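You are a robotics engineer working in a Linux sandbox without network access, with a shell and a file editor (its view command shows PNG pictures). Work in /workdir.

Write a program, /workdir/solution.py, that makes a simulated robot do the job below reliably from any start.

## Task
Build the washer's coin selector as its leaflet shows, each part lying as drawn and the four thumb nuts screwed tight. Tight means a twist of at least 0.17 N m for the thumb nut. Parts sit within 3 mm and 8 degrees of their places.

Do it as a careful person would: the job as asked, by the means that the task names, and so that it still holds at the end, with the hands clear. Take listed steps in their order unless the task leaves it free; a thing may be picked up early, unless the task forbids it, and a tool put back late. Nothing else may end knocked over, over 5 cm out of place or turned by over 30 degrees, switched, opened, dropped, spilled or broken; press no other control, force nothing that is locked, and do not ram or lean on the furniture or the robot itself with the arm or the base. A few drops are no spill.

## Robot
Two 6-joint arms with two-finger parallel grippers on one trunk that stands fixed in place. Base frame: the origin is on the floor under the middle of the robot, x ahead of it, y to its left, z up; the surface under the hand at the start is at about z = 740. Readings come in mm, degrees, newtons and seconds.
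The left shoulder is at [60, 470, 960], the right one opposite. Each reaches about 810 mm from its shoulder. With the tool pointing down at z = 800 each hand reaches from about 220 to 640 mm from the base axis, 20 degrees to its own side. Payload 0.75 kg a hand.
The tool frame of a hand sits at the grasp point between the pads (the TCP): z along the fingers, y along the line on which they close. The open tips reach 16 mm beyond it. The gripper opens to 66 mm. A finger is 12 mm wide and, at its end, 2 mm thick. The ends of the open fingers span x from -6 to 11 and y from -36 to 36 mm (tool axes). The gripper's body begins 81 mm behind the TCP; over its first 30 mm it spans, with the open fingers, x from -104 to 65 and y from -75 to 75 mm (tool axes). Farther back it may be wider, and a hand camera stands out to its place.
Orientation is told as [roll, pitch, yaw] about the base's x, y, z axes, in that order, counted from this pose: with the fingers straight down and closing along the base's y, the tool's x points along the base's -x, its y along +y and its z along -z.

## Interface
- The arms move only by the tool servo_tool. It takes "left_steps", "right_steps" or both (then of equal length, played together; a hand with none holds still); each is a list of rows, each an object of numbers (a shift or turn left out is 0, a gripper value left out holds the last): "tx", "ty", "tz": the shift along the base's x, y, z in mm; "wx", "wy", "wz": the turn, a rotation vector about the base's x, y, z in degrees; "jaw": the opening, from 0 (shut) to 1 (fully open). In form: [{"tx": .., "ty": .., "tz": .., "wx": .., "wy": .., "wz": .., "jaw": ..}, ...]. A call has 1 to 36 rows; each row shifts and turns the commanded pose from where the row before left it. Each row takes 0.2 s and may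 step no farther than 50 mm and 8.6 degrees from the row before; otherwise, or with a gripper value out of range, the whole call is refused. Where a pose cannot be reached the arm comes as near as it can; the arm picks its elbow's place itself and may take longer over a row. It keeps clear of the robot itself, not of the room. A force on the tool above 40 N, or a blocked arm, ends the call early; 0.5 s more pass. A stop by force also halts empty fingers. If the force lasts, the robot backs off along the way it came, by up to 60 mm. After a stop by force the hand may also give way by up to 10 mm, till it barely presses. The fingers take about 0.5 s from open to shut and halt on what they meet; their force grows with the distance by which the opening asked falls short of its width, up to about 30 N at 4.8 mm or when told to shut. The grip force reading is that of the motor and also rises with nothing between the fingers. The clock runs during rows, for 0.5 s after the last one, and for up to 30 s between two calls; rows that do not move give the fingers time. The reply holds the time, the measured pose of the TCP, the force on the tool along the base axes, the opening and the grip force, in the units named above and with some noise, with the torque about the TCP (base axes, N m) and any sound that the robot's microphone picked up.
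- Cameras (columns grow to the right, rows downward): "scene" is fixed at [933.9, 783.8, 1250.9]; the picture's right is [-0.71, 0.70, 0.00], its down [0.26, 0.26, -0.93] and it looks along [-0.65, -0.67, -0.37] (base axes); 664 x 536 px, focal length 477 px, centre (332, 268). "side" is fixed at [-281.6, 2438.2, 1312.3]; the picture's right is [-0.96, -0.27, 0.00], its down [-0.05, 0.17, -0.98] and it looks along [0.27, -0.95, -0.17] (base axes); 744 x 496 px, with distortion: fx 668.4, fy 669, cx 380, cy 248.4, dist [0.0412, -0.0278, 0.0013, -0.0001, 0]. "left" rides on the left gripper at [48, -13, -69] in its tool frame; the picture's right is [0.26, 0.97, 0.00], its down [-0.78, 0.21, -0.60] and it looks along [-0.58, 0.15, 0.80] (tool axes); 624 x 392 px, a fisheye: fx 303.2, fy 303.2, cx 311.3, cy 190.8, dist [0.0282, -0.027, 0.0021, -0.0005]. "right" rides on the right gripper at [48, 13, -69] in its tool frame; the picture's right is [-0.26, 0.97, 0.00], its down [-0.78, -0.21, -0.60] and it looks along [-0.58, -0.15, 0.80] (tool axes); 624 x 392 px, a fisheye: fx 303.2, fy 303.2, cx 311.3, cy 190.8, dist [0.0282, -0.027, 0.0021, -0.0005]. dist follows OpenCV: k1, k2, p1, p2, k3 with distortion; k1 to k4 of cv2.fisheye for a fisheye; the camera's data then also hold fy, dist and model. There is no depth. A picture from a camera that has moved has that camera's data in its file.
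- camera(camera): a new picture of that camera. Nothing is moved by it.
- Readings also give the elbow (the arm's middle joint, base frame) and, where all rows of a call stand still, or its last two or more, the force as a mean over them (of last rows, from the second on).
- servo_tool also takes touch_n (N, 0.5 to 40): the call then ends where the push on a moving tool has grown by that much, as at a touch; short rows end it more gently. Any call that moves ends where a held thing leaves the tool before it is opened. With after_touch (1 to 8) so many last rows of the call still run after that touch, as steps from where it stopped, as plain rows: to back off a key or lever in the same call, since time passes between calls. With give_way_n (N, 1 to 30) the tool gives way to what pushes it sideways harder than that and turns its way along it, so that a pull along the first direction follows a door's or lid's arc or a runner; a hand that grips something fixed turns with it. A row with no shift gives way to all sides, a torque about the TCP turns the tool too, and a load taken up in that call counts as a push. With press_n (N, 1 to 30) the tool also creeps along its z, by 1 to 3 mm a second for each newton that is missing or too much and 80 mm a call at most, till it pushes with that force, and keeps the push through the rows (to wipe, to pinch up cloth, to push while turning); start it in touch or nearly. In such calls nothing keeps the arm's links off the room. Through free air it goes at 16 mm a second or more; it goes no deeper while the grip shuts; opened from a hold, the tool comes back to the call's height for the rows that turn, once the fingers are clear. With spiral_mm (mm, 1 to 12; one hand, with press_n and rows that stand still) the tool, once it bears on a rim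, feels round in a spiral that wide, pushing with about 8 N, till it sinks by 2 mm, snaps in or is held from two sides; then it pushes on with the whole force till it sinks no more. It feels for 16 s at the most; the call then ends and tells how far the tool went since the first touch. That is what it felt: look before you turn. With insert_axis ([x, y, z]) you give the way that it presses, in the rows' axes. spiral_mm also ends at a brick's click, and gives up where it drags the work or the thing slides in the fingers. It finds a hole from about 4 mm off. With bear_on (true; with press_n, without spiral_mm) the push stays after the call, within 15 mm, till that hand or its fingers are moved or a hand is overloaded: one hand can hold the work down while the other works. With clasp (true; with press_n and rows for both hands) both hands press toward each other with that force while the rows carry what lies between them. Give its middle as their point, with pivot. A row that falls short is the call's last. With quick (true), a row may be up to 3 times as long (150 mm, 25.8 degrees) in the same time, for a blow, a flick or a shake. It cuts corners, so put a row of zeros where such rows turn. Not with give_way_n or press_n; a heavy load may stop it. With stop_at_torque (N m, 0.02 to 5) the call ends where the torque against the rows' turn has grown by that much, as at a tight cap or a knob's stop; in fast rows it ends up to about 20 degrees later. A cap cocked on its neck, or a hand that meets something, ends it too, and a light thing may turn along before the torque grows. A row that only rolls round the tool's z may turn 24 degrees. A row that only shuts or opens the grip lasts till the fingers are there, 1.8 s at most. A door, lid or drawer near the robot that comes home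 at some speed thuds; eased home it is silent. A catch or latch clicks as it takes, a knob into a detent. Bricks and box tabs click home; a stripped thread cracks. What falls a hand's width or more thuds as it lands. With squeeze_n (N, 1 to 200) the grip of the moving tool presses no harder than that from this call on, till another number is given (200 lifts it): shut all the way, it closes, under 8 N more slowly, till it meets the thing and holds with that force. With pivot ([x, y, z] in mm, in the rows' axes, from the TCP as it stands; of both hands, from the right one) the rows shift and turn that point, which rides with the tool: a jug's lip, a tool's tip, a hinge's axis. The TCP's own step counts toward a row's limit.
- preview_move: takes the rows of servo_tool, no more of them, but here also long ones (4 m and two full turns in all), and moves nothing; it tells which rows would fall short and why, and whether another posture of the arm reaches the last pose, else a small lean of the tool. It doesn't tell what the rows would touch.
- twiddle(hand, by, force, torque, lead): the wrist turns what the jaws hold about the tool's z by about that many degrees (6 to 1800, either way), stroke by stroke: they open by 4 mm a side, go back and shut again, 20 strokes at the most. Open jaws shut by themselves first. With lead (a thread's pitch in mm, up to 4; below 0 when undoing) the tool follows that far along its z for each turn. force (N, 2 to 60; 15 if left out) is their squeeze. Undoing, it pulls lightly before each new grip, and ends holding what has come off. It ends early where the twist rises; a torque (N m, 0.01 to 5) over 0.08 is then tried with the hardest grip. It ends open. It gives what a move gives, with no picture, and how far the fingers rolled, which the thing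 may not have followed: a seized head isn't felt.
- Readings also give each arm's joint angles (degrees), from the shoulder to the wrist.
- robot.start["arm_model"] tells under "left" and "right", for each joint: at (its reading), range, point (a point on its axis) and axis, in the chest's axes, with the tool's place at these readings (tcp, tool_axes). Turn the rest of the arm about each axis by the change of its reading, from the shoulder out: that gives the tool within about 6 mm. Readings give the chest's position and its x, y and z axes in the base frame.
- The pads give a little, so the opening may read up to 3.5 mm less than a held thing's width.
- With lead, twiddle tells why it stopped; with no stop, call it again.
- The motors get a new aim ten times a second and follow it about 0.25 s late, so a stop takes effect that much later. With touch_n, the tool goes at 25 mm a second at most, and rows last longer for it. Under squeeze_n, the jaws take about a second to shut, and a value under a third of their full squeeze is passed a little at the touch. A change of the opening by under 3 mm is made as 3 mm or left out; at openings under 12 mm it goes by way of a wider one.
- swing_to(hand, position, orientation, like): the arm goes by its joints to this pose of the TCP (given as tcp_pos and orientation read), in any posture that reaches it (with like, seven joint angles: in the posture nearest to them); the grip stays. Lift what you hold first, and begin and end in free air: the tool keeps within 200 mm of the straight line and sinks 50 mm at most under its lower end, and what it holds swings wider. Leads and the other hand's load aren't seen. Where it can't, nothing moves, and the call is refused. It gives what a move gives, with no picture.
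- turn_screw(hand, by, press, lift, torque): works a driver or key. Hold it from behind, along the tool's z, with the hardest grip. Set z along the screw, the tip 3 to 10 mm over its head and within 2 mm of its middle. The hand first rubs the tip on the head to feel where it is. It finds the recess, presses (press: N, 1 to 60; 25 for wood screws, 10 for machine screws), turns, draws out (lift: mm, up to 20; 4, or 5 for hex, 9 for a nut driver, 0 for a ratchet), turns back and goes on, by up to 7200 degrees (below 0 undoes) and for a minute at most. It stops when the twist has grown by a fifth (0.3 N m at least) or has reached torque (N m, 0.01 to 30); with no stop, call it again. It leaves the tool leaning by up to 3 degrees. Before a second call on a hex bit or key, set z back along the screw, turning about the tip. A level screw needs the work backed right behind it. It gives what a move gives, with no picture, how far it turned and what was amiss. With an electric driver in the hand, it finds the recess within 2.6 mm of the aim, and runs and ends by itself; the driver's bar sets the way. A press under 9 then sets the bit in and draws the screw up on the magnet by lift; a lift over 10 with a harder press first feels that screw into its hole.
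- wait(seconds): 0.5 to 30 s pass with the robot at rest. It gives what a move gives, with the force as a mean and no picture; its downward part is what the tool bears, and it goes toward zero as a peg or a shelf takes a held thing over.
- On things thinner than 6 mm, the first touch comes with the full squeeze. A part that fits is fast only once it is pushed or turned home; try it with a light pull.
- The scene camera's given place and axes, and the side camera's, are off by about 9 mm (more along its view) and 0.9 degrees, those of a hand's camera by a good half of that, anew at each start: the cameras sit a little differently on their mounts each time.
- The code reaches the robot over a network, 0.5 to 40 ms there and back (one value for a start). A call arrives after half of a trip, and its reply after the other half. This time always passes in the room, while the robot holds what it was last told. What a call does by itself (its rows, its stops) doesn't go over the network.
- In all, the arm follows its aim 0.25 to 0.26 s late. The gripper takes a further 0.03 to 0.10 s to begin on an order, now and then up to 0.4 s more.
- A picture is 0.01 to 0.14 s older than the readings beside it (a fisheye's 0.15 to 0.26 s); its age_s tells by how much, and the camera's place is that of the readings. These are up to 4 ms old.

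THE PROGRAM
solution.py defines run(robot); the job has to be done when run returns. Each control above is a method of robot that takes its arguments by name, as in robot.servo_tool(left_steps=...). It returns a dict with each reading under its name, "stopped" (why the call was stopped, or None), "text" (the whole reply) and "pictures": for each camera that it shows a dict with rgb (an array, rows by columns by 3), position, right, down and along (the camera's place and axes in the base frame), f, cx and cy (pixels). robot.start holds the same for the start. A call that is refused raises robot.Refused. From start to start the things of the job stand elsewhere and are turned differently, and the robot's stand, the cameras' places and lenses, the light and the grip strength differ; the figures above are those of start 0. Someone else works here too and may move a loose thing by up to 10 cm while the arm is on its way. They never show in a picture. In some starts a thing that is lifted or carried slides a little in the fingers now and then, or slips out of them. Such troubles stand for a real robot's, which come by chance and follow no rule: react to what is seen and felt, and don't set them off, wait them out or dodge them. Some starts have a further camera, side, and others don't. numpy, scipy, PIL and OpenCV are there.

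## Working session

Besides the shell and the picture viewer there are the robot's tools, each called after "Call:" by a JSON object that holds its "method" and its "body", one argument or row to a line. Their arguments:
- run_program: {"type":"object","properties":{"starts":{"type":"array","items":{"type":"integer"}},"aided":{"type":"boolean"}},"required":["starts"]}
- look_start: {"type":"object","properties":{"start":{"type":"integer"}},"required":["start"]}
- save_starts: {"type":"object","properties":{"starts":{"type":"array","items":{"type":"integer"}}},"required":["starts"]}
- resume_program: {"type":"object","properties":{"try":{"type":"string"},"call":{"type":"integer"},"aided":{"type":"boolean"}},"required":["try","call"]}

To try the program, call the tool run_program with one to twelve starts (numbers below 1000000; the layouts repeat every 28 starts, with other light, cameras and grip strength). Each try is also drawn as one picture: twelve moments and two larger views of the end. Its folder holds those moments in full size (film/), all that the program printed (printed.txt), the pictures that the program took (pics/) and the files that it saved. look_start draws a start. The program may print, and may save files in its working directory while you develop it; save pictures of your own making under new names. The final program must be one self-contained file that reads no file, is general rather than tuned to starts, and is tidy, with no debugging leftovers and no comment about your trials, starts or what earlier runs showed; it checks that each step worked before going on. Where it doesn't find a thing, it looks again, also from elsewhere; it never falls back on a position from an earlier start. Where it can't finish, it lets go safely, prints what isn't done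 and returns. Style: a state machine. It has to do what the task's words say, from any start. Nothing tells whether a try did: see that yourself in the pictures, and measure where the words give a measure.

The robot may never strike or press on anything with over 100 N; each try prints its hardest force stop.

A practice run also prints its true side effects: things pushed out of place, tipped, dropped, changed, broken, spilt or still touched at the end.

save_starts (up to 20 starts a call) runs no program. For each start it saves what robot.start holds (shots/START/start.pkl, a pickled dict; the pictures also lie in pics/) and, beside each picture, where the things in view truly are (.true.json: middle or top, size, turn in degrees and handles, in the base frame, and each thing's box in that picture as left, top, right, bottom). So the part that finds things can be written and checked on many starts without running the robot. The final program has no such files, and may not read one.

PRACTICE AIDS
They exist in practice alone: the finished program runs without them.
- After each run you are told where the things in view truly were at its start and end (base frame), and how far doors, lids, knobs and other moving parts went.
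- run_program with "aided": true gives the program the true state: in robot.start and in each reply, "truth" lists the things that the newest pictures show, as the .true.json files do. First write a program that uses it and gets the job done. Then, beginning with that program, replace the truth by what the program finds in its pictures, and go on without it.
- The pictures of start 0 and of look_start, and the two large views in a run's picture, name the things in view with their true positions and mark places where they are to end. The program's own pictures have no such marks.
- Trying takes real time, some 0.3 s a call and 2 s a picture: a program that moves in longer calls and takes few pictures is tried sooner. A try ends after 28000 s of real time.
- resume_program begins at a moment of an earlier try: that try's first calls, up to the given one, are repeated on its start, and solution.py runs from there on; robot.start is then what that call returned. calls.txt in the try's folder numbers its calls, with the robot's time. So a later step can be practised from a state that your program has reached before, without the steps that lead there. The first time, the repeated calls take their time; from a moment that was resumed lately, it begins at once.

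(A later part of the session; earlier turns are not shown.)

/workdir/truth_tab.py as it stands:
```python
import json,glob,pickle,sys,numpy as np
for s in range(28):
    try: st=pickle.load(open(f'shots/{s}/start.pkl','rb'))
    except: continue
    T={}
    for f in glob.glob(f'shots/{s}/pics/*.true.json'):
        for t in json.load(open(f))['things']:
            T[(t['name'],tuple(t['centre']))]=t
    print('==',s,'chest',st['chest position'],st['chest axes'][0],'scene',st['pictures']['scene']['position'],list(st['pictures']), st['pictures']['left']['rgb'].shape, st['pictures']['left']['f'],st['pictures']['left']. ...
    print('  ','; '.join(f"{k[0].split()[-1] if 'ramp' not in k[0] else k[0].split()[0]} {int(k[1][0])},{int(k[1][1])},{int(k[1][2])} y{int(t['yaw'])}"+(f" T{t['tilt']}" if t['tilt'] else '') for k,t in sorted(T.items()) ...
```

```bash
cd /workdir; cat dev.py vw.py tr.py t8.py; ls runs; ls runs/011*; python3 truth_tab.py 2>/dev/null | head -60
```

```text
"""exec the sources into this namespace + drawing helpers"""
import glob as _g, pickle, json, time, sys, glob
from scipy.optimize import least_squares
for _f in sorted(_g.glob('/workdir/src/*.py')): exec(compile(open(_f).read(),_f,'exec'))
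np.set_printoptions(precision=2,suppress=True,linewidth=200)
def save(f,im): cv2.imwrite(f,np.ascontiguousarray(im[...,::-1]))
def loadpic(f):
    p=json.load(open(f.replace('.png','.json'))); p['rgb']=cv2.imread(f)[...,::-1].copy(); return p
def camT(p): return pose(Rotation.from_matrix(np.array([p['right'],p['down'],p['along']]).T).as_matrix(),p['position'])
def overlay(pic,items,z=2,crop=None,size=None,text=None,r=1.0):
    if crop is not None:
        (u,v),half=crop;z=size/(2*half);o=np.array([u-half,v-half])
        im=cv2.warpAffine(pic.rgb,np.array([[z,0,-o[0]*z],[0,z,-o[1]*z]]),(size,size),flags=cv2.INTER_CUBIC)
    else:
        o=np.array([-.5+.5/z]*2);im=cv2.resize(pic.rgb,None,fx=z,fy=z,interpolation=cv2.INTER_CUBIC)
    for shape,T in items:
        _,px,_,sil=pic.trace(shape,T)
        for p,s in zip(px,sil): cv2.circle(im,tuple(int(a) for a in (p-o)*z*16),int(16*r),(255,0,255) if s else (0,255,255),-1,cv2.LINE_AA,4)
    im=np.ascontiguousarray(im[::-1,::-1])
    if text:
        for i,l in enumerate(text.split('\n')): cv2.putText(im,l,(3,13+14*i),0,.45,(0,0,0),3);cv2.putText(im,l,(3,13+14*i),0,.45,(255,255,255),1)
    return im
def sheet(ims,cols,f='/workdir/pics/m1.png'):
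    ims=list(ims);ims+=[ims[0]*0]*(-len(ims)%cols);save(f,np.vstack([np.hstack(ims[i:i+cols]) for i in range(0,len(ims),cols)]))
def note(*a): print(*[f"{x:.2f}" if isinstance(x,(float,np.floating)) else x for x in a])
def keep(*a,**k): pass
class Run:
    def __init__(s,d):
        s.log=pickle.load(open(d+'/log.pkl','rb'));s.calls={e[1]:e for e in s.log if e[0]!='keep'};s.keeps=[e for e in s.log if e[0]=='keep']
    def data(s,n):
        p=dict(s.calls[n][3]['pic']);p['rgb']=cv2.imdecode(p['rgb'],1);return p
    def picture(s,k):
        p=Picture(s.data(k[3]),k[4],[(fingers(round(k[6])),k[5],1.)]);p.tool=k[5];p.opening=k[6];p.data=s.data(k[3]);return p
    def items(s,k): return [(PLATE if n=='plate' else [q for q in KINDS if q.name==n][0].shape,T) for n,T in k[7]]
class Still:
    def __init__(s,n): s.start=pickle.load(open(f'/workdir/shots/{n}/start.pkl','rb'))
"""vw.py run_dir mode calls...   mode: crop / full / raw"""
from dev import *
r=Run('runs/'+sys.argv[1]);mode=sys.argv[2];ims=[]
for n in sys.argv[3:]:
    n,_,tag=n.partition(':');ks=[k for k in r.keeps if k[3]==int(n) and(not tag or k[1]==tag)]
    if not ks:
        im=np.ascontiguousarray(r.data(int(n))['rgb'][::-1,::-1]);ims.append(im if mode!='crop' else cv2.resize(im,(400,400)));continue
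    p=r.picture(ks[0]);items=[i for k in ks for i in r.items(k)];txt=f"{n} "+' '.join(k[1] for k in ks)
    if mode=='crop':
        S,T=items[0];c=T[:3,3];ims.append(overlay(p,items,crop=(p.project(c),(min(S.reach,100)+12)*303/np.linalg.norm(c-p.eye)),size=400,text=txt))
    else: ims.append(overlay(p,items if mode=='full' else [],z=1,text=txt,r=.6))
sheet(ims,min(len(ims),4 if mode=='crop' else 2 if len(ims)<5 else 3))
from dev import *
NAMES={'long coin ramp':LONG_RAMP,'short coin ramp':SHORT_RAMP,'parting wedge':PARTING_WEDGE,'brake magnet':MAGNET,'gauge roller':ROLLER,'cover spacer':SPACER,'bounce anvil':ANVIL,'thumb nut':NUT,'coin cradle':CRADLE,'return lever':LEVER,'counting switch':SWITCH,'selector cover':COVER}
def truth(s):
    T={}
    for f in glob.glob(f'/workdir/shots/{s%28}/pics/*.true.json'):
        for t in json.load(open(f))['things']: T[(t['name'],tuple(t['centre']))]=t
    return list(T.values())
def mkworld(s):
    r=Still(s);arms=[Arm(r,h) for h in('left','right')];w=World(Calibration(arms))
    for t in truth(s):
        th=Thing(NAMES[t['name']],pose(spin(EZ*t['yaw']),t['centre']));th.tilt=t['tilt'];w.things.append(th)
    c=[t for t in w.things if t.kind is COVER][0].T[:3,3];w.calibration.plate=pose(spin(-90*EZ),[c[0]-50,c[1]-275,761])
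    return w,arms
from tr import *
print(json.dumps(truth(1)[:3]))
for s in map(int,sys.argv[1:]):
    w,arms=mkworld(s);print('==',s,w.plate[:2,3]);t0=time.time()
    for k in KINDS:
        seats=list(k.seats)
        for th in [t for t in w.things if t.kind is k]:
            st=seats.pop(0);t=time.time();ms=[plan_move(w,a,th,th.T,[w.plate@st]) for a in arms];ms=[m for m in ms if m];m=min(ms,key=lambda m:m.cost) if ms else None
            if m: print(f"{k.name:10s} {m.arm.side:5s} cost {m.cost:.1f} w {m.hold.grip.width} hc {m.hold.cost:.1f} pick {m.pick.cost:.1f} o{m.pick.opening} r{m.pick.roll} place {m.place.cost:.1f} o{m.place.opening} r{m.place.roll} lean {angle(m.place.tool[:3,2],-EZ):.0f}",m.arm.joints_for(m.place.tool).round(),f'{time.time()-t:.2f}')
            else: print(k.name,'none',th.T[:3,3],f'{time.time()-t:.2f}')
            th.seat=st
002_start1
004_start0
005_start4
006_start4
007_start4
008_start22
008_start4
008_start6
009_start4
010_start25
011_start25
calls.txt
film
film.png
log.pkl
notes.txt
pics
printed.txt
solution.py
== 0 chest [0.1, 0.2, 959.9] [1.0, 0.0, 0.0] scene [ 933.9  783.8 1250.9] ['scene', 'right', 'left', 'side'] (392, 624, 3) 303.2 fisheye [336.1, 107.2, 996.9] [310.2, -169.0, 1063.1]
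   anvil 355,-417,758 y120; magnet 311,-103,758 y92; cradle 389,5,758 y-87; switch 468,-230,758 y111; spacer 293,-31,759 y-106; spacer 387,-83,759 y-69; spacer 420,240,759 y-90; spacer 481,357,759 y135; roller 374,-380,758 y-147; long 622,-208,757 y-151 T18; wedge 331,-47,758 y175; lever 559,-452,758 y-147; cover 540,225,776 y-90; short 527,-339,758 y58; nut 315,103,757 y-174; nut 348,-119,757 y-95
== 1 chest [0.0, 0.1, 960.2] [1.0, 0.0, 0.0] scene [-119.7    7.1 1495.8] ['scene', 'right', 'left', 'side'] (392, 624, 3) 303.2 fisheye [334.3, 114.0, 1016.8] [319.6, -148.3, 1009.0]
   anvil 614,-405,758 y-53; magnet 469,-201,758 y117; cradle 634,-164,751 y95 T90; switch 454,-281,758 y30; spacer 302,53,759 y-133; spacer 320,252,759 y-3; spacer 355,366,759 y124; spacer 599,-133,759 y-42; roller 583,-350,758 y83; long 315,-103,758 y-119; wedge 585,24,758 y-28; lever 392,-346,758 y68; cover 540,225,776 y-90; short 504,-467,758 y173; nut 344,116,757 y28; nut 379,-25,757 y-122
== 2 chest [0.0, 0.2, 959.8] [1.0, 0.0, 0.0] scene [1068.5   91.9 1508.5] ['scene', 'right', 'left', 'side'] (392, 624, 3) 303.2 fisheye [316.2, 157.2, 1024.6] [282.4, -58.5, 1082.3]
   anvil 604,-325,758 y7; magnet 382,122,758 y68; cradle 486,-136,758 y71; switch 382,-61,758 y99; spacer 318,357,759 y-116; spacer 356,165,759 y114; spacer 374,384,759 y149; spacer 642,302,748 y-126; roller 572,-319,758 y10; long 341,4,758 y4; wedge 640,-127,746 y-92 T90; lever 316,-248,758 y77; cover 540,325,776 y-90; short 407,-255,758 y27; nut 361,84,757 y-88; nut 417,178,757 y-68
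== 3 chest [-0.3, -0.0, 959.9] [1.0, 0.0, 0.0] scene [-117.1   -8.1 1499.8] ['scene', 'right', 'left', 'side'] (392, 624, 3) 303.2 fisheye [315.6, 158.7, 1074.9] [323.0, -142.0, 1017.0]
   anvil 595,-396,758 y-147; magnet 392,-271,758 y-93; cradle 632,-159,750 y-69 T34; switch 371,-52,758 y-107; spacer 315,292,759 y80; spacer 377,30,759 y-170; spacer 431,324,759 y-104; spacer 604,-60,759 y-84; roller 548,-427,758 y-70; long 575,-198,758 y-74; wedge 327,-170,758 y104; lever 427,-410,758 y169; cover 540,225,776 y-90; short 510,-510,746 y176 T90; nut 307,54,757 y1; nut 579,88,757 y-111
== 4 chest [-0.0, -0.0, 960.0] [1.0, 0.0004, 0.0] scene [  58.4 2048.1 1244.1] ['scene', 'right', 'left', 'side'] (392, 624, 3) 303.2 fisheye [332.0, 254.3, 1081.4] [348.1, -50.8, 980.0]
   anvil 608,-298,758 y-138; magnet 382,-46,758 y162; cradle 389,17,758 y-74; switch 587,-19,758 y23; spacer 295,82,759 y128; spacer 306,155,759 y52; spacer 396,564,746 y2 T90; spacer 420,390,759 y-90; roller 372,-225,758 y-149; long 614,76,758 y30; wedge 364,174,758 y-8; lever 514,-250,758 y-16; cover 540,375,776 y-90; short 417,-317,758 y-4; nut 379,358,757 y73; nut 632,240,748 y5 T20
== 5 chest [-0.1, -0.0, 959.9] [1.0, 0.0, 0.0] scene [-115.4    7.2 1502.7] ['scene', 'right', 'left', 'side'] (392, 624, 3) 303.2 fisheye [311.0, 167.7, 1070.1] [268.0, -107.2, 1074.4]
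   anvil 569,-372,758 y-16; magnet 546,-80,758 y-85; cradle 634,-136,747 y-96; switch 472,-203,758 y-118; spacer 299,-20,759 y-136; spacer 311,320,759 y139; spacer 342,52,759 y156; spacer 390,397,759 y-113; roller 598,-251,758 y-14; long 369,-147,758 y-145; wedge 313,111,758 y136; lever 613,-328,758 y96; cover 540,325,776 y-90; short 396,-284,758 y169; nut 383,84,757 y161; nut 385,152,757 y37
== 6 chest [0.1, -0.0, 959.9] [1.0, 0.0, 0.0] scene [-120.8   -5.1 1493.8] ['scene', 'right', 'left', 'side'] (392, 624, 3) 303.2 fisheye [330.0, 126.0, 1030.7] [265.1, -112.8, 1081.7]
   anvil 439,-396,758 y-125; magnet 366,-78,758 y166; cradle 621,-162,758 y160; switch 522,-129,758 y-29; spacer 380,136,759 y-117; spacer 388,440,759 y0; spacer 410,308,759 y35; spacer 565,120,759 y66; roller 620,-383,758 y23; long 524,-256,758 y-101; wedge 345,-128,758 y90; lever 351,-301,758 y-53; cover 590,275,776 y-90; short 592,-445,758 y151; nut 421,-20,757 y124; nut 642,67,757 y167
== 7 chest [0.2, 0.1, 960.1] [1.0, 0.0, 0.0] scene [-116.7   15.2 1502.1] ['scene', 'right', 'left', 'side'] (392, 624, 3) 303.2 fisheye [312.0, 166.6, 1072.6] [269.0, -104.7, 1074.2]
   anvil 543,-325,758 y16; magnet 420,-205,758 y129; cradle 320,174,758 y170; switch 591,-38,758 y-106; spacer 304,322,759 y-84; spacer 396,388,759 y-57; spacer 520,-83,759 y99; spacer 582,171,759 y91; roller 385,-295,758 y-17; long 340,-104,758 y-5; wedge 636,141,746 y-69 T90; lever 319,-265,758 y-99; cover 540,325,776 y-90; short 424,-272,758 y-91; nut 297,89,757 y70; nut 675,306,746 y154
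== 8 chest [-0.1, 0.1, 960.0] [1.0, 0.0, 0.0] scene [-1.3370e+02  6.0000e-01  1.4786e+03] ['scene', 'right', 'left', 'side'] (392, 624, 3) 303.2 fisheye [338.9, 244.1, 1055.5] [346.0, -59.7, 960.1]
   anvil 573,-356,758 y-119; magnet 599,-142,758 y-115; cradle 324,-210,758 y-79; switch 497,-137,758 y-36; spacer 348,-36,759 y27; spacer 388,346,759 y-177; spacer 451,512,746 y-2 T90; spacer 604,204,759 y40; roller 417,-284,758 y50; long 651,148,747 y-119; wedge 294,-10,758 y124; lever 347,-285,758 y23; cover 540,325,776 y-90; short 464,-345,758 y-15; nut 420,209,757 y-164; nut 447,-95,757 y-67
== 9 chest [-0.1, -0.1, 960.2] [1.0, 0.0, 0.0] scene [ 872.9  752.4 1750.7] ['scene', 'right', 'left', 'side'] (392, 624, 3) 303.2 fisheye [312.6, 164.8, 1075.6] [380.3, -169.7, 961.2]
   anvil 541,-311,758 y-45; magnet 618,122,758 y-152 T17; cradle 653,-123,747 y63; switch 318,-202,758 y-142; spacer 304,282,759 y17; spacer 353,284,759 y100; spacer 374,464,759 y-125; spacer 420,340,759 y-90; roller 635,-301,749 y-89 T90; long 519,-134,758 y26; wedge 336,109,758 y90; lever 448,-356,758 y75; cover 540,325,776 y-90; short 374,-313,758 y-131; nut 298,60,757 y83; nut 339,37,757 y5
== 10 chest [0.1, -0.0, 960.0] [1.0, 0.0, 0.0] scene [ 934.9  827.1 1277.4] ['scene', 'right', 'left', 'side'] (392, 624, 3) 303.2 fisheye [340.1, 92.5, 1042.5] [295.4, -194.3, 1090.8]
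   anvil 527,-444,758 y-79; magnet 326,-309,758 y154; cradle 398,-200,758 y33; switch 435,-253,758 y-159; spacer 382,258,759 y-48; spacer 386,366,759 y20; spacer 612,63,759 y69; spacer 655,74,748 y29; roller 377,-395,758 y-116; long 644,-140,747 y91; wedge 374,-259,758 y-64; lever 416,-366,758 y83; cover 540,225,776 y-90; short 565,-371,758 y38; nut 315,54,757 y33; nut 379,-46,757 y34
== 11 chest [0.0, 0.2, 960.0] [1.0, 0.0004, 0.0] scene [-1.1750e+02 -3.0000e-01  1.4984e+03] ['scene', 'right', 'left', 'side'] (392, 624, 3) 303.2 fisheye [326.7, 134.2, 1002.5] [375.2, -181.3, 992.6]
   anvil 485,-323,758 y-2; magnet 642,-161,747 y76; cradle 641,121,751 y114 T90; switch 465,-195,758 y-136; spacer 294,255,759 y-146; spacer 399,307,759 y115; spacer 401,464,759 y-37; spacer 420,340,759 y-90; roller 426,-318,758 y-180; long 613,-177,758 y89; wedge 564,-118,758 y-5; lever 338,-245,758 y-119; cover 540,325,776 y-90; short 443,-272,758 y-45; nut 355,259,757 y11; nut 573,192,757 y55
== 12 chest [-0.1, -0.1, 959.9] [1.0, 0.0, 0.0] scene [1205.5 1048.9 1592.3] ['scene', 'right', 'left', 'side'] (392, 624, 3) 303.2 fisheye [348.0, 288.5, 1059.6] [351.5, -26.9, 982.1]
   anvil 360,-302,758 y-44; magnet 566,-152,758 y-62; cradle 299,-21,758 y90; switch 311,33,758 y-131; spacer 329,-81,759 y-78; spacer 375,329,759 y123; spacer 444,242,759 y52; spacer 450,384,759 y-49; roller 322,-260,758 y-148; long 622,174,756 y43 T19; wedge 631,36,752 y116 T26; lever 424,-242,758 y23; cover 540,325,776 y-90; short 505,-251,758 y-113; nut 346,-41,757 y16; nut 384,291,757 y93
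== 13 chest [-0.2, 0.1, 960.0] [1.0, 0.0, 0.0] scene [-1.3090e+02  1.0000e-01  1.4816e+03] ['scene', 'right', 'left', 'side'] (392, 624, 3) 303.2 fisheye [355.0, 220.2, 1064.5] [266.1, -111.7, 1067.1]
   anvil 524,-375,758 y44; magnet 387,-57,758 y52; cradle 643,-174,747 y10; switch 403,-177,758 y15; spacer 318,243,759 y-27; spacer 329,458,759 y102; spacer 427,324,759 y-146; spacer 607,118,759 y-146; roller 479,-380,758 y-22; long 335,-52,758 y-114; wedge 582,-110,758 y-175; lever 409,-300,758 y-170; cover 540,325,776 y-90; short 604,-297,758 y-115; nut 308,126,757 y-122; nut 365,19,757 y-143
== 14 chest [0.1, -0.1, 960.0] [1.0, 0.0, 0.0] scene [1039.2  277.8 1420.9] ['scene', 'right', 'left', 'side'] (392, 624, 3) 303.2 fisheye [282.2, 59.5, 1057.8] [259.5, -127.8, 1081.6]
   anvil 533,-378,758 y-41; magnet 614,-274,758 y75; cradle 605,-227,758 y-57; switch 558,-282,758 y67; spacer 338,-5,759 y-31; spacer 382,-20,759 y-114; spacer 390,408,746 y-177 T90; spacer 444,257,759 y-55; roller 472,-385,758 y-12; long 411,-285,758 y-150; wedge 302,-274,758 y-164; lever 633,-431,749 y90 T90; cover 540,225,776 y-90; short 357,-414,758 y114; nut 291,89,757 y101; nut 349,194,757 y-15
== 15 chest [0.1, -0.0, 959.9] [1.0, 0.0, 0.0] scene [-127.   -13.3 1487.1] ['scene', 'right', 'left', 'side'] (392, 624, 3) 303.2 fisheye [282.5, 57.9, 1074.3] [356.8, -217.0, 1068.9]
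   anvil 394,-449,758 y-163; magnet 388,-65,758 y97; cradle 563,-310,758 y-7; switch 301,-151,758 y-73; spacer 295,303,759 y-56; spacer 341,368,759 y82; spacer 390,47,759 y-172; spacer 446,211,759 y-143; roller 388,-374,758 y121; long 642,-233,753 y-29 T11; wedge 317,-8,758 y-132; lever 606,-397,758 y124; cover 540,225,776 y-90; short 507,-365,758 y159; nut 355,-105,757 y92; nut 587,19,757 y-143
== 16 chest [-0.2, 0.0, 959.9] [1.0, 0.0, 0.0] scene [-129.4   17.1 1485.2] ['scene', 'right', 'left', 'side'] (392, 624, 3) 303.2 fisheye [373.7, 245.0, 1017.5] [282.1, -60.9, 1042.3]
   anvil 359,-282,758 y-32; magnet 536,-201,758 y104; cradle 353,182,758 y74; switch 525,-102,758 y-148; spacer 296,372,759 y-38; spacer 365,472,759 y-78; spacer 395,95,759 y-60; spacer 597,-43,759 y153; roller 450,-253,758 y106; long 612,81,758 y140; wedge 638,-125,747 y-16; lever 502,-364,758 y-7; cover 540,325,776 y-90; short 445,-313,758 y-100; nut 319,103,757 y-27; nut 416,215,757 y78
== 17 chest [-0.1, -0.0, 959.9] [1.0, 0.0, 0.0] scene [-136.5    1.6 1476.2] ['scene', 'right', 'left', 'side'] (392, 624, 3) 303.2 fisheye [374.6, 184.5, 1012.4] [330.8, -121.1, 1016.8]
   anvil 414,-261,758 y151; magnet 633,28,747 y89; cradle 344,4,758 y163; switch 642,-169,749 y-91 T90; spacer 286,141,759 y141; spacer 326,65,759 y178; spacer 387,328,759 y64; spacer 426,513,746 y1 T90; roller 490,-346,758 y91; long 385,-156,758 y28; wedge 327,114,758 y114; lever 353,-299,758 y-179; cover 540,325,776 y-90; short 328,-242,758 y-171; nut 348,-98,757 y-15; nut 372,163,757 y-52
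== 18 chest [0.0, 0.0, 959.9] [1.0, 0.0, 0.0] scene [1048.6 1207.1 1872.6] ['scene', 'right', 'left', 'side'] (392, 624, 3) 303.2 fisheye [342.6, 239.5, 1076.8] [339.4, -92.4, 999.7]
   anvil 640,-296,758 y-96; magnet 410,-29,758 y46; cradle 479,-153,758 y82; switch 434,43,758 y123; spacer 357,325,759 y-22; spacer 380,38,759 y102; spacer 457,-69,759 y61; spacer 467,482,759 y-12; roller 580,-243,758 y-36; long 614,-92,758 y-177; wedge 633,40,758 y-130; lever 372,-248,758 y149; cover 590,325,776 y-90; short 594,-380,758 y133; nut 421,270,757 y171; nut 436,95,757 y-130
== 19 chest [0.0, -0.0, 960.1] [1.0, 0.0, 0.0] scene [1058.8 -395.9 1505.1] ['scene', 'right', 'left', 'side'] (392, 624, 3) 303.2 fisheye [345.6, 68.9, 1036.6] [312.2, -164.0, 1049.2]
   anvil 593,-477,758 y-138; magnet 424,-240,758 y-2; cradle 649,-300,747 y-67; switch 304,-7,758 y-154; spacer 289,155,759 y-133; spacer 397,176,759 y-162; spacer 451,164,759 y-15; spacer 505,307,759 y-132; roller 476,-402,758 y-31; long 372,-182,758 y46; wedge 351,-324,758 y-10; lever 405,-467,758 y140; cover 540,175,776 y-90; short 535,-512,758 y134; nut 293,68,757 y92; nut 378,-15,757 y-21
== 20 chest [-0.1, 0.0, 959.9] [1.0, 0.0, 0.0] scene [ 869.5  905.1 1333.4] ['scene', 'right', 'left', 'side'] (392, 624, 3) 303.2 fisheye [343.8, 76.4, 980.4] [401.3, -356.0, 1009.7]
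   anvil 595,-452,758 y-96; magnet 304,-191,758 y-28; cradle 312,-42,758 y-22; switch 382,-341,758 y162; spacer 287,288,759 y-12; spacer 374,-71,759 y29; spacer 385,-133,759 y57; spacer 404,261,759 y-31; roller 444,-489,758 y-64; long 601,-234,758 y39; wedge 316,-349,758 y-107; lever 351,-412,758 y-159; cover 540,175,776 y-90; short 585,-496,758 y3; nut 639,-89,746 y-92; nut 644,78,746 y97
== 21 chest [0.1, -0.1, 960.1] [1.0, 0.0, 0.0] scene [1222.8  924.1 1415.5] ['scene', 'right', 'left', 'side'] (392, 624, 3) 303.2 fisheye [314.2, 162.2, 1087.6] [271.2, -97.8, 1060.6]
   anvil 442,-341,758 y89; magnet 633,-184,747 y8; cradle 591,-301,758 y82; switch 381,32,758 y94; spacer 389,256,759 y149; spacer 396,-37,759 y-70; spacer 407,386,759 y-156; spacer 506,78,759 y-42; roller 419,-459,758 y-172; long 626,-123,755 y128 T19; wedge 371,-224,758 y-13; lever 487,-502,757 y22 T31; cover 540,225,776 y-90; short 357,-418,758 y-139; nut 337,-8,757 y176; nut 376,-156,757 y-147
== 22 chest [0.0, -0.1, 959.9] [1.0, 0.0, 0.0] scene [-128.3   -8.3 1484.9] ['scene', 'right', 'left', 'side'] (392, 624, 3) 303.2 fisheye [350.9, 26.6, 1007.9] [365.6, -304.7, 1011.8]
   anvil 459,-463,758 y100; magnet 585,-239,758 y-113; cradle 529,-351,758 y156; switch 651,-282,747 y67; spacer 288,156,759 y-2; spacer 387,-171,759 y141; spacer 391,310,746 y1 T90; spacer 589,-71,759 y141; roller 395,-473,758 y36; long 611,-139,758 y-158; wedge 660,-76,747 y-18; lever 632,-475,749 y82 T90; cover 540,125,776 y-90; short 502,-539,758 y168; nut 313,-250,757 y-135; nut 323,-151,757 y-108
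== 23 chest [-0.3, -0.1, 959.9] [1.0, 0.0, 0.0] scene [-125.3   -7.  1488.2] ['scene', 'right', 'left', 'side'] (392, 624, 3) 303.2 fisheye [337.1, 103.6, 1006.8] [374.2, -182.9, 1004.6]
   anvil 417,-304,758 y-49; magnet 610,77,747 y99; cradle 550,-111,758 y-176; switch 445,-198,758 y-136; spacer 297,359,759 y12; spacer 299,159,759 y2; spacer 300,68,759 y17; spacer 370,290,759 y-90; roller 370,-413,758 y-2; long 351,-216,758 y148; wedge 581,-43,747 y37; lever 435,-443,758 y-49; cover 490,275,776 y-90; short 390,-358,758 y-62; nut 273,245,757 y-117; nut 293,-66,757 y-68
== 24 chest [0.0, -0.0, 959.9] [1.0, 0.0, 0.0] scene [1032.2  483.7 1306.4] ['scene', 'right', 'left', 'side'] (392, 624, 3) 303.2 fisheye [329.0, 127.9, 999.0] [372.4, -187.6, 991.6]
   anvil 504,-498,758 y15 T17; magnet 640,-177,747 y-90; cradle 305,-285,758 y47; switch 665,-236,747 y-179; spacer 396,235,759 y5; spacer 406,366,759 y-80; spacer 412,77,759 y-40; spacer 445,163,759 y8; roller 611,-418,758 y-88; long 353,-90,758 y-47; wedge 389,-306,758 y102; lever 388,-421,758 y-125; cover 540,225,776 y-90; short 602,-453,758 y175; nut 317,39,757 y100; nut 580,18,757 y-100
== 25 chest [-0.0, 0.0, 960.1] [1.0, 0.0, 0.0] scene [-125.9    5.3 1487.4] ['scene', 'right', 'left', 'side'] (392, 624, 3) 303.2 fisheye [371.4, 190.6, 1018.3] [281.3, -64.2, 1085.5]
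   anvil 578,-322,758 y-43; magnet 428,-128,758 y8; cradle 445,138,758 y-50; switch 346,-44,758 y4; spacer 300,-43,759 y11; spacer 300,273,759 y95; spacer 424,411,759 y134; spacer 599,12,759 y78; roller 399,-378,758 y65; long 364,49,758 y149; wedge 518,-268,758 y160; lever 387,-302,758 y69; cover 540,275,776 y-90; short 317,-324,758 y-152; nut 324,217,757 y-82; nut 611,96,757 y-34
== 26 chest [0.1, -0.1, 960.1] [1.0, 0.0004, 0.0] scene [-134.7   11.3 1478.6] ['scene', 'right', 'left', 'side'] (392, 624, 3) 303.2 fisheye [420.8, 251.5, 984.5] [271.4, -98.8, 1071.0]
   anvil 471,-352,758 y-71; magnet 667,-133,747 y63; cradle 466,-202,758 y-75; switch 321,-113,758 y-141; spacer 420,340,759 y-90; spacer 449,425,759 y99; spacer 521,203,759 y-7; spacer 633,37,748 y-49; roller 353,-243,758 y31; long 604,-132,758 y24; wedge 591,136,758 y-41; lever 566,-326,758 y-116; cover 540,325,776 y-90; short 512,-306,758 y-55; nut 290,70,757 y73; nut 429,-107,757 y72
== 27 chest [-0.3, 0.0, 960.0] [1.0, 0.0, 0.0] scene [-135.1   -4.2 1477.5] ['scene', 'right', 'left', 'side'] (392, 624, 3) 303.2 fisheye [334.7, 110.4, 985.0] [399.3, -222.7, 1000.9]
   anvil 429,-403,758 y-87; magnet 274,-98,758 y48; cradle 536,136,758 y16; switch 552,-60,758 y137; spacer 276,104,759 y-80; spacer 278,336,759 y-150; spacer 341,48,759 y52; spacer 580,314,748 y81; roller 382,-412,758 y34; long 396,-207,758 y-164; wedge 602,-231,747 y23; lever 321,-342,758 y-7; cover 490,275,776 y-90; short 521,-389,758 y-32; nut 307,-24,757 y89; nut 333,150,757 y86
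```

```bash
cd /workdir; cat runs/011_start25/notes.txt | cut -c1-260 | head -150
```

```text
[1]    >> servo_tool right joints allow a turn about the tool's z of: [160.0, -180.0]
[1] follow right 20 want [-51.97 -40.41  79.32   0.09 -39.89 -51.74] miss [ 0.89 -1.21  0.17 -0.23 -0.15  0.79] mm [-0.6  3.   4.3] 
[2]    >> servo_tool left joints allow a turn about the tool's z of: [170.0, -170.0]
[2] follow left 15 want [ 44.52 -30.53  57.1   -0.05 -27.42  44.42] miss [-0.5  -1.18  0.36  0.07 -0.39 -0.74] mm [ 0.2 -1.7  2.9] 
[4]    >> servo_tool left joints allow a turn about the tool's z of: [170.0, -170.0]
[4] follow left 8 want [ -0.6   26.2  -28.3   -0.09   3.22  -0.32] miss [-0.1   1.46 -0.65  0.04  0.79 -0.22] mm [-0.2 -0.5 -6.2] 
[6]    >> servo_tool left joints allow a turn about the tool's z of: [200.0, -140.0]
[6] follow left 8 want [-29.34   6.33 -10.55  -0.11   2.58 -29.12] miss [-0.05 -0.2   0.29  0.1  -0.27  0.2 ] mm [-0.5  0.2  0. ] 
[8]    >> servo_tool left joints allow a turn about the tool's z of: [220.0, -130.0]
[8] follow left 8 want [-15.72 -22.3   28.79  -0.09  -6.41 -15.89] miss [-0.22 -1.22  0.06  0.14  0.17 -0.29] mm [-0.4 -0.5  5.6] 
[10]    >> servo_tool left joints allow a turn about the tool's z of: [230.0, -110.0]
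[10] follow left 12 want [-20.32  32.18 -42.43  -0.14  11.17 -20.27] miss [ 0.09  1.07 -0.31 -0.43  0.22  0.54] mm [-0.7 -0.2 -7. ] 
[12]    >> servo_tool left joints allow a turn about the tool's z of: [220.0, -120.0]
[12] follow left 8 want [ 13.5   14.79 -26.86   0.48  11.08  13.08] miss [ 0.29  0.39 -0.61  0.19  0.45  0.06] mm [ 3.   1.6 -0.5] 
[13] mount left [-0.01 -0.02  0.16  1.19 -0.6   2.48] 0.98
[13] plate 0.66 0.61 [476.82   4.35 756.78]
[14]    >> servo_tool left joints allow a turn about the tool's z of: [170.0, -170.0]
[14] follow left 8 want [  3.12   1.57  10.75  -2.72 -28.64  50.28] miss [-0.39 -0.24  0.69 -0.02 -0.24 -0.19] mm [-4.55 -1.08 -1.41] 
[15] sight left 0.66 812 [ 0.58 -0.28  0.01  2.13  1.95  0.38]
[16]    >> servo_tool left joints allow a turn about the tool's z of: [250.0, -90.0]
[16] follow left 12 want [  0.85   2.74  -6.99  -0.22  13.94 -77.23] miss [ 0.14  0.14 -0.46  0.37  0.19  0.04] mm [2.8  0.82 1.07] 
[17] sight left 0.63 633 [ 0.22  0.15  0.13 -0.02  1.58 -0.35]
[18]    >> servo_tool left joints allow a turn about the tool's z of: [90.0, -250.0]
[18] follow left 23 want [ -0.26   0.24  -0.27  -0.24   0.46 160.46] miss [-0.07  0.57 -1.31 -0.32  1.17 -0.08] mm [-0.39 -2.12  1.02] 
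[19] sight left 0.56 708 [-0.06 -0.26 -0.02  0.13  0.27  0.32]
[20]    >> servo_tool left joints allow a turn about the tool's z of: [170.0, -180.0]
[20] follow left 13 want [  0.48  -2.72  17.95  -0.66 -45.68 -78.81] miss [ 0.2  -0.26 -0.25  0.09  0.66 -0.01] mm [1.72 1.5  3.05] 
[21] sight left 0.66 641 [0.02 0.26 0.37 0.66 0.02 0.45]
[21] cal [498.83   7.22 761.37] -89.10 [-0.13  0.24 -0.39  2.85 -1.89 -2.75 -0.02 -0.09 -0.06  1.04 -0.13  0.07  0.    0.    0.    0.    0.    0.    0.    0.    0.    0.    0.    0.  ]
[22]    >> servo_tool left joints allow a turn about the tool's z of: [180.0, -160.0]
[22] follow left 19 want [ 36.94 -58.11  52.24   0.42  43.67 -10.15] miss [-0.09 -1.41  0.82  0.29 -1.11  0.16] mm [-0.17  0.58  2.07] 
[23]    >> servo_tool right joints allow a turn about the tool's z of: [170.0, -170.0]
[23] follow right 5 want [-12.96  -0.26   7.58   0.23  -6.15 -12.85] miss [ 0.18 -0.22  0.19 -0.32 -0.68  0.45] mm [ 1.4 -0.3 -0. ] 
[25]    >> servo_tool right joints allow a turn about the tool's z of: [170.0, -170.0]
[25] follow right 8 want [  0.85  25.31 -28.09   0.29   3.48   0.57] miss [ 0.07  1.85 -0.84 -0.27  1.09  0.5 ] mm [-0.5 -0.4 -7.7] 
[27]    >> servo_tool right joints allow a turn about the tool's z of: [140.0, -200.0]
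[27] follow right 8 want [ 29.34   6.02 -10.37   0.3    2.27  28.94] miss [ 0.21  0.03  0.17  0.06  0.11 -0.22] mm [-2.   0.8 -1. ] 
[29]    >> servo_tool right joints allow a turn about the tool's z of: [130.0, -220.0]
[29] follow right 8 want [ 15.57 -22.49  28.93  -0.12  -6.77  16.  ] miss [ 0.   -1.76  0.48 -0.46 -0.14  0.53] mm [ 0.2 -1.7  6.3] 
[31]    >> servo_tool right joints allow a turn about the tool's z of: [110.0, -230.0]
[31] follow right 12 want [ 20.54  32.75 -42.8    0.41  11.4   20.07] miss [-0.34  0.74  0.21  0.53 -0.15 -0.53] mm [ 0.3 -1.6 -6.9] 
[33]    >> servo_tool right joints allow a turn about the tool's z of: [120.0, -220.0]
[33] follow right 8 want [-13.31  15.05 -27.22  -0.55  11.28 -13.16] miss [ 0.28  0.62 -1.12 -0.33  0.74  0.43] mm [-0.1  2.2  0. ] 
[34] mount right [ 0.27  0.06  0.23 -4.24  0.56  5.63] 0.98
[34] plate 0.73 0.59 [491.59   1.53 764.13]
[35]    >> servo_tool right joints allow a turn about the tool's z of: [170.0, -170.0]
[35] follow right 8 want [ -1.88  -0.11  14.25  -1.37 -34.08 -48.8 ] miss [-0.1  -0.37 -0.27  0.34  0.7  -0.79] mm [-0.05 -0.26  4.54] 
[36] sight right 0.57 834 [-0.53 -0.16 -0.08  0.26  1.24 -0.02]
[37]    >> servo_tool right joints allow a turn about the tool's z of: [250.0, -90.0]
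[37] follow right 12 want [  0.39   3.05  -6.28  -0.81  13.17 -78.9 ] miss [-0.06  0.86 -0.71  0.11  0.54  0.16] mm [ 0.24 -0.06 -4.69] 
[38] sight right 0.59 765 [-0.06 -0.07 -0.09  0.11 -0.5   0.11]
[39]    >> servo_tool right joints allow a turn about the tool's z of: [90.0, -250.0]
[39] follow right 23 want [ -0.16  -0.53   0.04   0.45  -0.07 159.36] miss [ 0.27 -0.13 -0.98 -0.36  0.98  0.37] mm [0.15 2.36 6.11] 
[40] sight right 0.62 755 [ 0.24  0.22  0.08 -0.95  0.18 -0.29]
[41]    >> servo_tool right joints allow a turn about the tool's z of: [170.0, -180.0]
[41] follow right 12 want [ -0.03  -1.54  17.    -0.26 -45.29 -79.64] miss [ 0.06  0.3   0.36 -2.1  -0.49  1.82] mm [ 0.33 -2.09 -4.39] 
[42] sight right 0.63 705 [-0.01  0.21  0.06 -0.92  0.26  0.39]
[42] cal [483.47  -7.16 761.68] -90.98 [-2.03  0.27 -0.46  2.87 -1.85 -2.76 -0.01 -0.09 -0.06  1.04 -0.11 -0.09 -1.38 -0.71  1.15  2.03  1.22 -2.28 -0.09 -0.29 -0.05  0.23  0.03 -0.18]
[43]    >> servo_tool right joints allow a turn about the tool's z of: [160.0, -180.0]
[43] follow right 18 want [-38.17 -57.01  48.21   2.79  46.58   7.12] miss [ 0.18 -1.34  0.42  0.26 -0.64  0.7 ] mm [0.02 1.6  3.7 ] 
[43] ===== roller right 0.93 lean 10.00
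[44]    >> servo_tool right joints allow a turn about the tool's z of: [140.0, -200.0]
[44] follow right 13 want [  1.57  40.04 -19.66   7.14 -10.51  21.3 ] miss [-0.09  1.15 -0.7   0.58  0.9  -1.09] mm [-1.23  1.07 -4.21] 
[45] locate roller 0.80 56 [-0.4  -0.14  1.07 -9.19 -2.67  2.78]
[46]    >> servo_tool right joints allow a turn about the tool's z of: [140.0, -210.0]
[46] follow right 4 want [-0.    0.54  3.53 -0.16 -5.38  0.24] miss [ 0.09 -0.06  0.09 -0.29  0.02  0.39] mm [-0.61 -0.36  0.02] 
[47] locate roller 0.90 56 [-0.41 -0.24  0.94 -0.69 -0.74 -0.87]
[48]    >> servo_tool right joints allow a turn about the tool's z of: [140.0, -200.0]
[48] follow right 5 want [-0.1   2.37  0.39  0.49 -2.79 -0.87] miss [ 0.13  0.02 -0.22 -0.45  0.14  0.74] mm [ 0.95 -0.1   0.46] 
[49]    >> servo_tool right joints allow a turn about the tool's z of: [140.0, -200.0]
[49] grip 16.80 18 31.50 [ 0.27 -0.14 -0.05  0.14  0.51 -0.3 ]
[50]    >> servo_tool right joints allow a turn about the tool's z of: [140.0, -200.0]
[50] follow right 5 want [-0.   -3.65 -0.34 -0.47  3.95  0.71] miss [-0.03 -0.93  0.07  0.3   0.02 -0.66] mm [1.98 1.02 5.48] 
[51] in hand roller 0.89 44 [ 0.48 -1.    0.09 -0.3   0.1  -0.72] pos [ 3.86  0.1  12.88]
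[52]    >> servo_tool right joints allow a turn about the tool's z of: [20.0, -320.0]
[52] follow right 24 want [ 30.28  38.37 -73.85  -1.84  18.46 115.1 ] miss [ 0.01 -0.16  2.11  0.95 -1.34 -0.3 ] mm [-5.27 -0.62 -9.24] 
[53] in hand roller 0.73 44 [-0.28 -1.18 -0.06 -0.22 -0.16  0.72] pos [ 3.64 -0.06 13.6 ]
[53] sight right 0.72 455 [-0.41  0.33  0.    1.3   1.38  1.02]
[54]    >> servo_tool right joints allow a turn about the tool's z of: [20.0, -320.0]
[54] follow right 3 want [-0.17  1.32 -2.7  -0.09  0.54  0.11] miss [-0.1   0.13 -0.56  0.09  0.18 -0.04] mm [1.68 0.41 1.76] 
[55] in hand roller 0.78 44 [-0.34  0.19 -0.07 -0.12  0.03  0.31] pos [ 3.51 -0.03 13.91]
[55] sight right 0.70 472 [-0.33  0.27  0.01  0.05  0.12  0.5 ]
[56]    >> servo_tool right joints allow a turn about the tool's z of: [20.0, -320.0]
[56] follow right 3 want [-0.01 -0.34  1.25  0.27 -0.06 -0.18] miss [ 0.11  0.09 -0.07 -0.22 -0.18  0.24] mm [ 0.18  0.73 -0.55] 
[56] above roller part err [-0.04 -0.22 -0.1   0.24  0.72 12.46] F [21.5, 20.1, -4.6] w 16.80
[57]    >> servo_tool right joints allow a turn about the tool's z of: [20.0, -320.0]
[57] follow right 6 want [-0.11  1.08  0.47  0.3  -1.37 -0.45] miss [ 0.04 -0.33 -0.22  0.49 -0.27 -0.48] mm [1.   3.4  5.18] 
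[57] down roller part err [ 0.87 -0.41  0.36  1.05  3.61  4.28] F [0.0, 0.7, 5.0] w 16.80
[58]    >> servo_tool right joints allow a turn about the tool's z of: [30.0, -310.0] | the right tool went since the first touch: [1.4, -0.6, -0.9]
[58] spiral roller part err [ 2.    0.23  4.37  1.8   2.99 -0.82] F [-18.6, -4.3, 6.0] w 16.80
[59] in hand roller 0.80 44 [ 0.16 -3.41  0.22  0.19  0.11 -1.11] pos [ 3.7   0.09 12.8 ]
[59] seen roller part err [ 2.04  0.09  4.34  2.43  1.91 -0.79] F [-18.6, -4.3, 6.0] w 16.80
[60]    >> servo_tool right joints allow a turn about the tool's z of: [30.0, -310.0]
[60] opened roller part err [ 1.56  0.36  4.67  6.3  -5.11 -4.04] F [-3.8, 5.7, 6.9] w 27.30
[61]    >> servo_tool right joints allow a turn about the tool's z of: [30.0, -310.0]
[61] follow right 7 want [ 0.   -3.07 -1.67 -0.3   4.67  0.85] miss [-3.99  0.95 -1.55 -1.26  1.06  0.61] mm [ 30.49 -35.92  -2.61] 
[62] check roller 0.68 [1.07 1.55 0.38 1.54 0.3  0.84]
[62] ===== short ramp right 0.22 lean 5.01
[63]    >> servo_tool right joints allow a turn about the tool's z of: [170.0, -180.0]
[63] follow right 28 want [  -5.78  -48.22   90.1    -8.27  -27.83 -137.54] miss [ 0.6   0.04 -0.18 -0.1   0.6   0.15] mm [-2.14  2.08  0.52] 
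[64] locate short ramp 0.27 106 [-0.04  0.01  0.75 -8.35  8.13 -2.28]
[65]    >> servo_tool right joints allow a turn about the tool's z of: [170.0, -180.0]
[65] follow right 5 want [ 1.49  3.99  1.54  0.27 -6.02  1.08] miss [ 0.3  -0.37  0.27 -0.1  -0.34  0.74] mm [-0.56  1.24  1.11] 
[66] locate short ramp 0.23 137 [-0.07 -0.01 -4.32 -1.05  1.01  0.32]
[67]    >> servo_tool right joints allow a turn about the tool's z of: [160.0, -180.0]
[67] follow right 5 want [-0.24  3.12 -0.06  0.65 -2.68  3.2 ] miss [-0.02  0.11 -0.1   0.05  0.07 -0.07] mm [ 0.18  0.1  -0.3 ] 
[68]    >> servo_tool right joints allow a turn about the tool's z of: [160.0, -180.0]
[68] grip 0.00 12 25.10 [ 0.03 -0.09 -0.3   0.41  0.28 -0.01]
[69]    >> servo_tool right joints allow a turn about the tool's z of: [160.0, -180.0]
[69] follow right 5 want [ 0.   -4.37 -0.34 -0.08  4.7   0.1 ] miss [-0.11 -0.85 -0.42  0.01  0.47 -0.32] mm [3.68 1.64 5.76] 
[70] in hand short ramp 0.22 66 [0.84 2.75 0.59 0.44 0.12 0.27] pos [ 3.95  0.12 12.99]
[71]    >> servo_tool right joints allow a turn about the tool's z of: [50.0, -290.0]
[71] follow right 28 want [ 12.55  45.46 -87.47   4.09  35.36 109.26] miss [-0.08 -1.04  4.03  0.89 -2.75 -0.64] mm [-5.52 -2.61 -9.91] 
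[72] in hand short ramp 0.22 66 [-1.11 -1.15 -0.81 -0.44  0.25 -0.36] pos [ 3.07  0.25 12.36]
[72] sight right 0.58 298 [-0.5  -0.11 -0.03  0.07 -1.21 -2.54]
[73]    >> servo_tool right joints allow a turn about the tool's z of: [50.0, -290.0]
[73] follow right 3 want [ 0.21  2.1  -3.87 -1.28  1.84  0.8 ] miss [-0.   -0.06 -0.15 -0.07 -0.07  0.35] mm [0.97 0.57 1.41] 
[74] in hand short ramp 0.26 66 [1.46 2.95 0.13 0.51 0.23 0.18] pos [ 4.01  0.23 12.9 ]
[74] sight right 0.66 296 [-0.39 -0.62  0.14  0.86 -0.56  0.27]
[75]    >> servo_tool right joints allow a turn about the tool's z of: [50.0, -290.0]
[75] follow right 2 want [ 0.22 -0.11  0.48 -0.21 -0.51 -0.31] miss [-0.07  0.13 -1.02  0.22  1.05 -0.06] mm [0.4  0.45 3.93] 
[76]    >> servo_tool right joints allow a turn about the tool's z of: [50.0, -290.0]
[76] follow right 2 want [ 0.07 -0.13  1.02 -0.22 -1.05  0.06] miss [ 0.13  0.2  -0.44 -0.29 -0.12 -0.06] mm [1.03 1.47 0.22] 
[77]    >> servo_tool right joints allow a turn about the tool's z of: [50.0, -290.0]
[77] follow right 2 want [-0.13 -0.2   0.44  0.29  0.12  0.06] miss [ 0.11 -0.19  0.82  0.01 -0.24  0.01] mm [-2.51 -0.84 -2.28] 
[78]    >> servo_tool right joints allow a turn about the tool's z of: [50.0, -290.0]
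[78] follow right 2 want [-0.11  0.19 -0.82 -0.01  0.24 -0.01] miss [-0.04  0.04  0.11  0.35 -0.18  0.1 ] mm [-0.47  0.55 -0.88] 
[78] above short ramp part err [ 0.26  0.22 -0.23 -0.5   0.61 12.15] F [-16.2, -15.4, 0.9] w 0.00
[79]    >> servo_tool right joints allow a turn about the tool's z of: [50.0, -290.0]
[79] follow right 6 want [ 0.04  1.11  0.33 -0.32 -1.41 -0.22] miss [-0.04 -0.18  0.83 -0.27 -0.55 -0.2 ] mm [-0.1  -1.91 -2.44] 
[79] down short ramp part err [-0.26 -0.14  0.19 -0.08 -1.97 -3.46] F [-13.9, -14.2, 2.9] w 0.00
[80] in hand short ramp 0.27 66 [-0.13 -1.    1.11 -0.56 -0.3   0.8 ] pos [ 2.95 -0.3  13.52]
[80] seen short ramp part err [-0.21 -0.18  0.17  0.48 -2.45 -3.13] F [-13.9, -14.2, 2.9] w 0.00
[81]    >> servo_tool right joints allow a turn about the tool's z of: [50.0, -290.0]
[81] opened short ramp part err [-0.38 -0.07  0.22  0.5  -1.9  -3.46] F [-14.9, -15.0, 2.6] w 19.90
[82]    >> servo_tool right joints allow a turn about the tool's z of: [50.0, -290.0]
[82] follow right 7 want [-0.   -3.   -1.83 -0.08  4.82  0.33] miss [ 0.   -0.27 -0.08 -0.02  0.05 -0.24] mm [0.62 0.56 3.17] 
[83] check short ramp 0.23 [ 0.17  0.52 -1.31  0.45 -0.88 -3.76]
[83] ===== long ramp left 4.06 lean 25.00
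[84]    >> servo_tool right joints allow a turn about the tool's z of: [160.0, -180.0]
[84] follow right 30 want [ -34.51  -75.48   91.66   -3.89  -13.52 -105.99] miss [ 0.14 -1.62 -0.14  0.1   0.46  0.49] mm [-0.47  0.84  7.54] 
[85]    >> servo_tool left joints allow a turn about the tool's z of: [50.0, -290.0]
[86]    >> servo_tool left joints allow a turn about the tool's z of: [40.0, -300.0]
[86] follow left 44 want [-48.05  49.26 -32.83  23.87 -35.11 141.94] miss [-0.22  0.37  1.25  2.76 -2.27 -3.05] mm [-1.17  0.27 -6.08] 
[87] locate long ramp 0.82 154 [-1.8   0.93 -0.46  1.18 -3.18  0.1 ]
[88]    >> servo_tool left joints allow a turn about the tool's z of: [40.0, -310.0]
[88] follow left 4 want [ 1.17  2.77 -1.33 -3.82 -2.25  3.86] miss [ 0.1   0.19 -0.81 -0.05  0.51 -0.06] mm [ 2.95 -2.03  1.93] 
[89] locate long ramp 0.83 154 [-1.58  0.9   0.01 -0.37 -0.29 -0.81]
[90]    >> servo_tool left joints allow a turn about the tool's z of: [40.0, -310.0]
[90] follow left 5 want [ 0.72  1.95  1.02 -1.21 -4.04  0.88] miss [ 0.07  0.02 -0.19 -0.81  0.46  1.13] mm [-0.01  0.47 -0.  ] 
```

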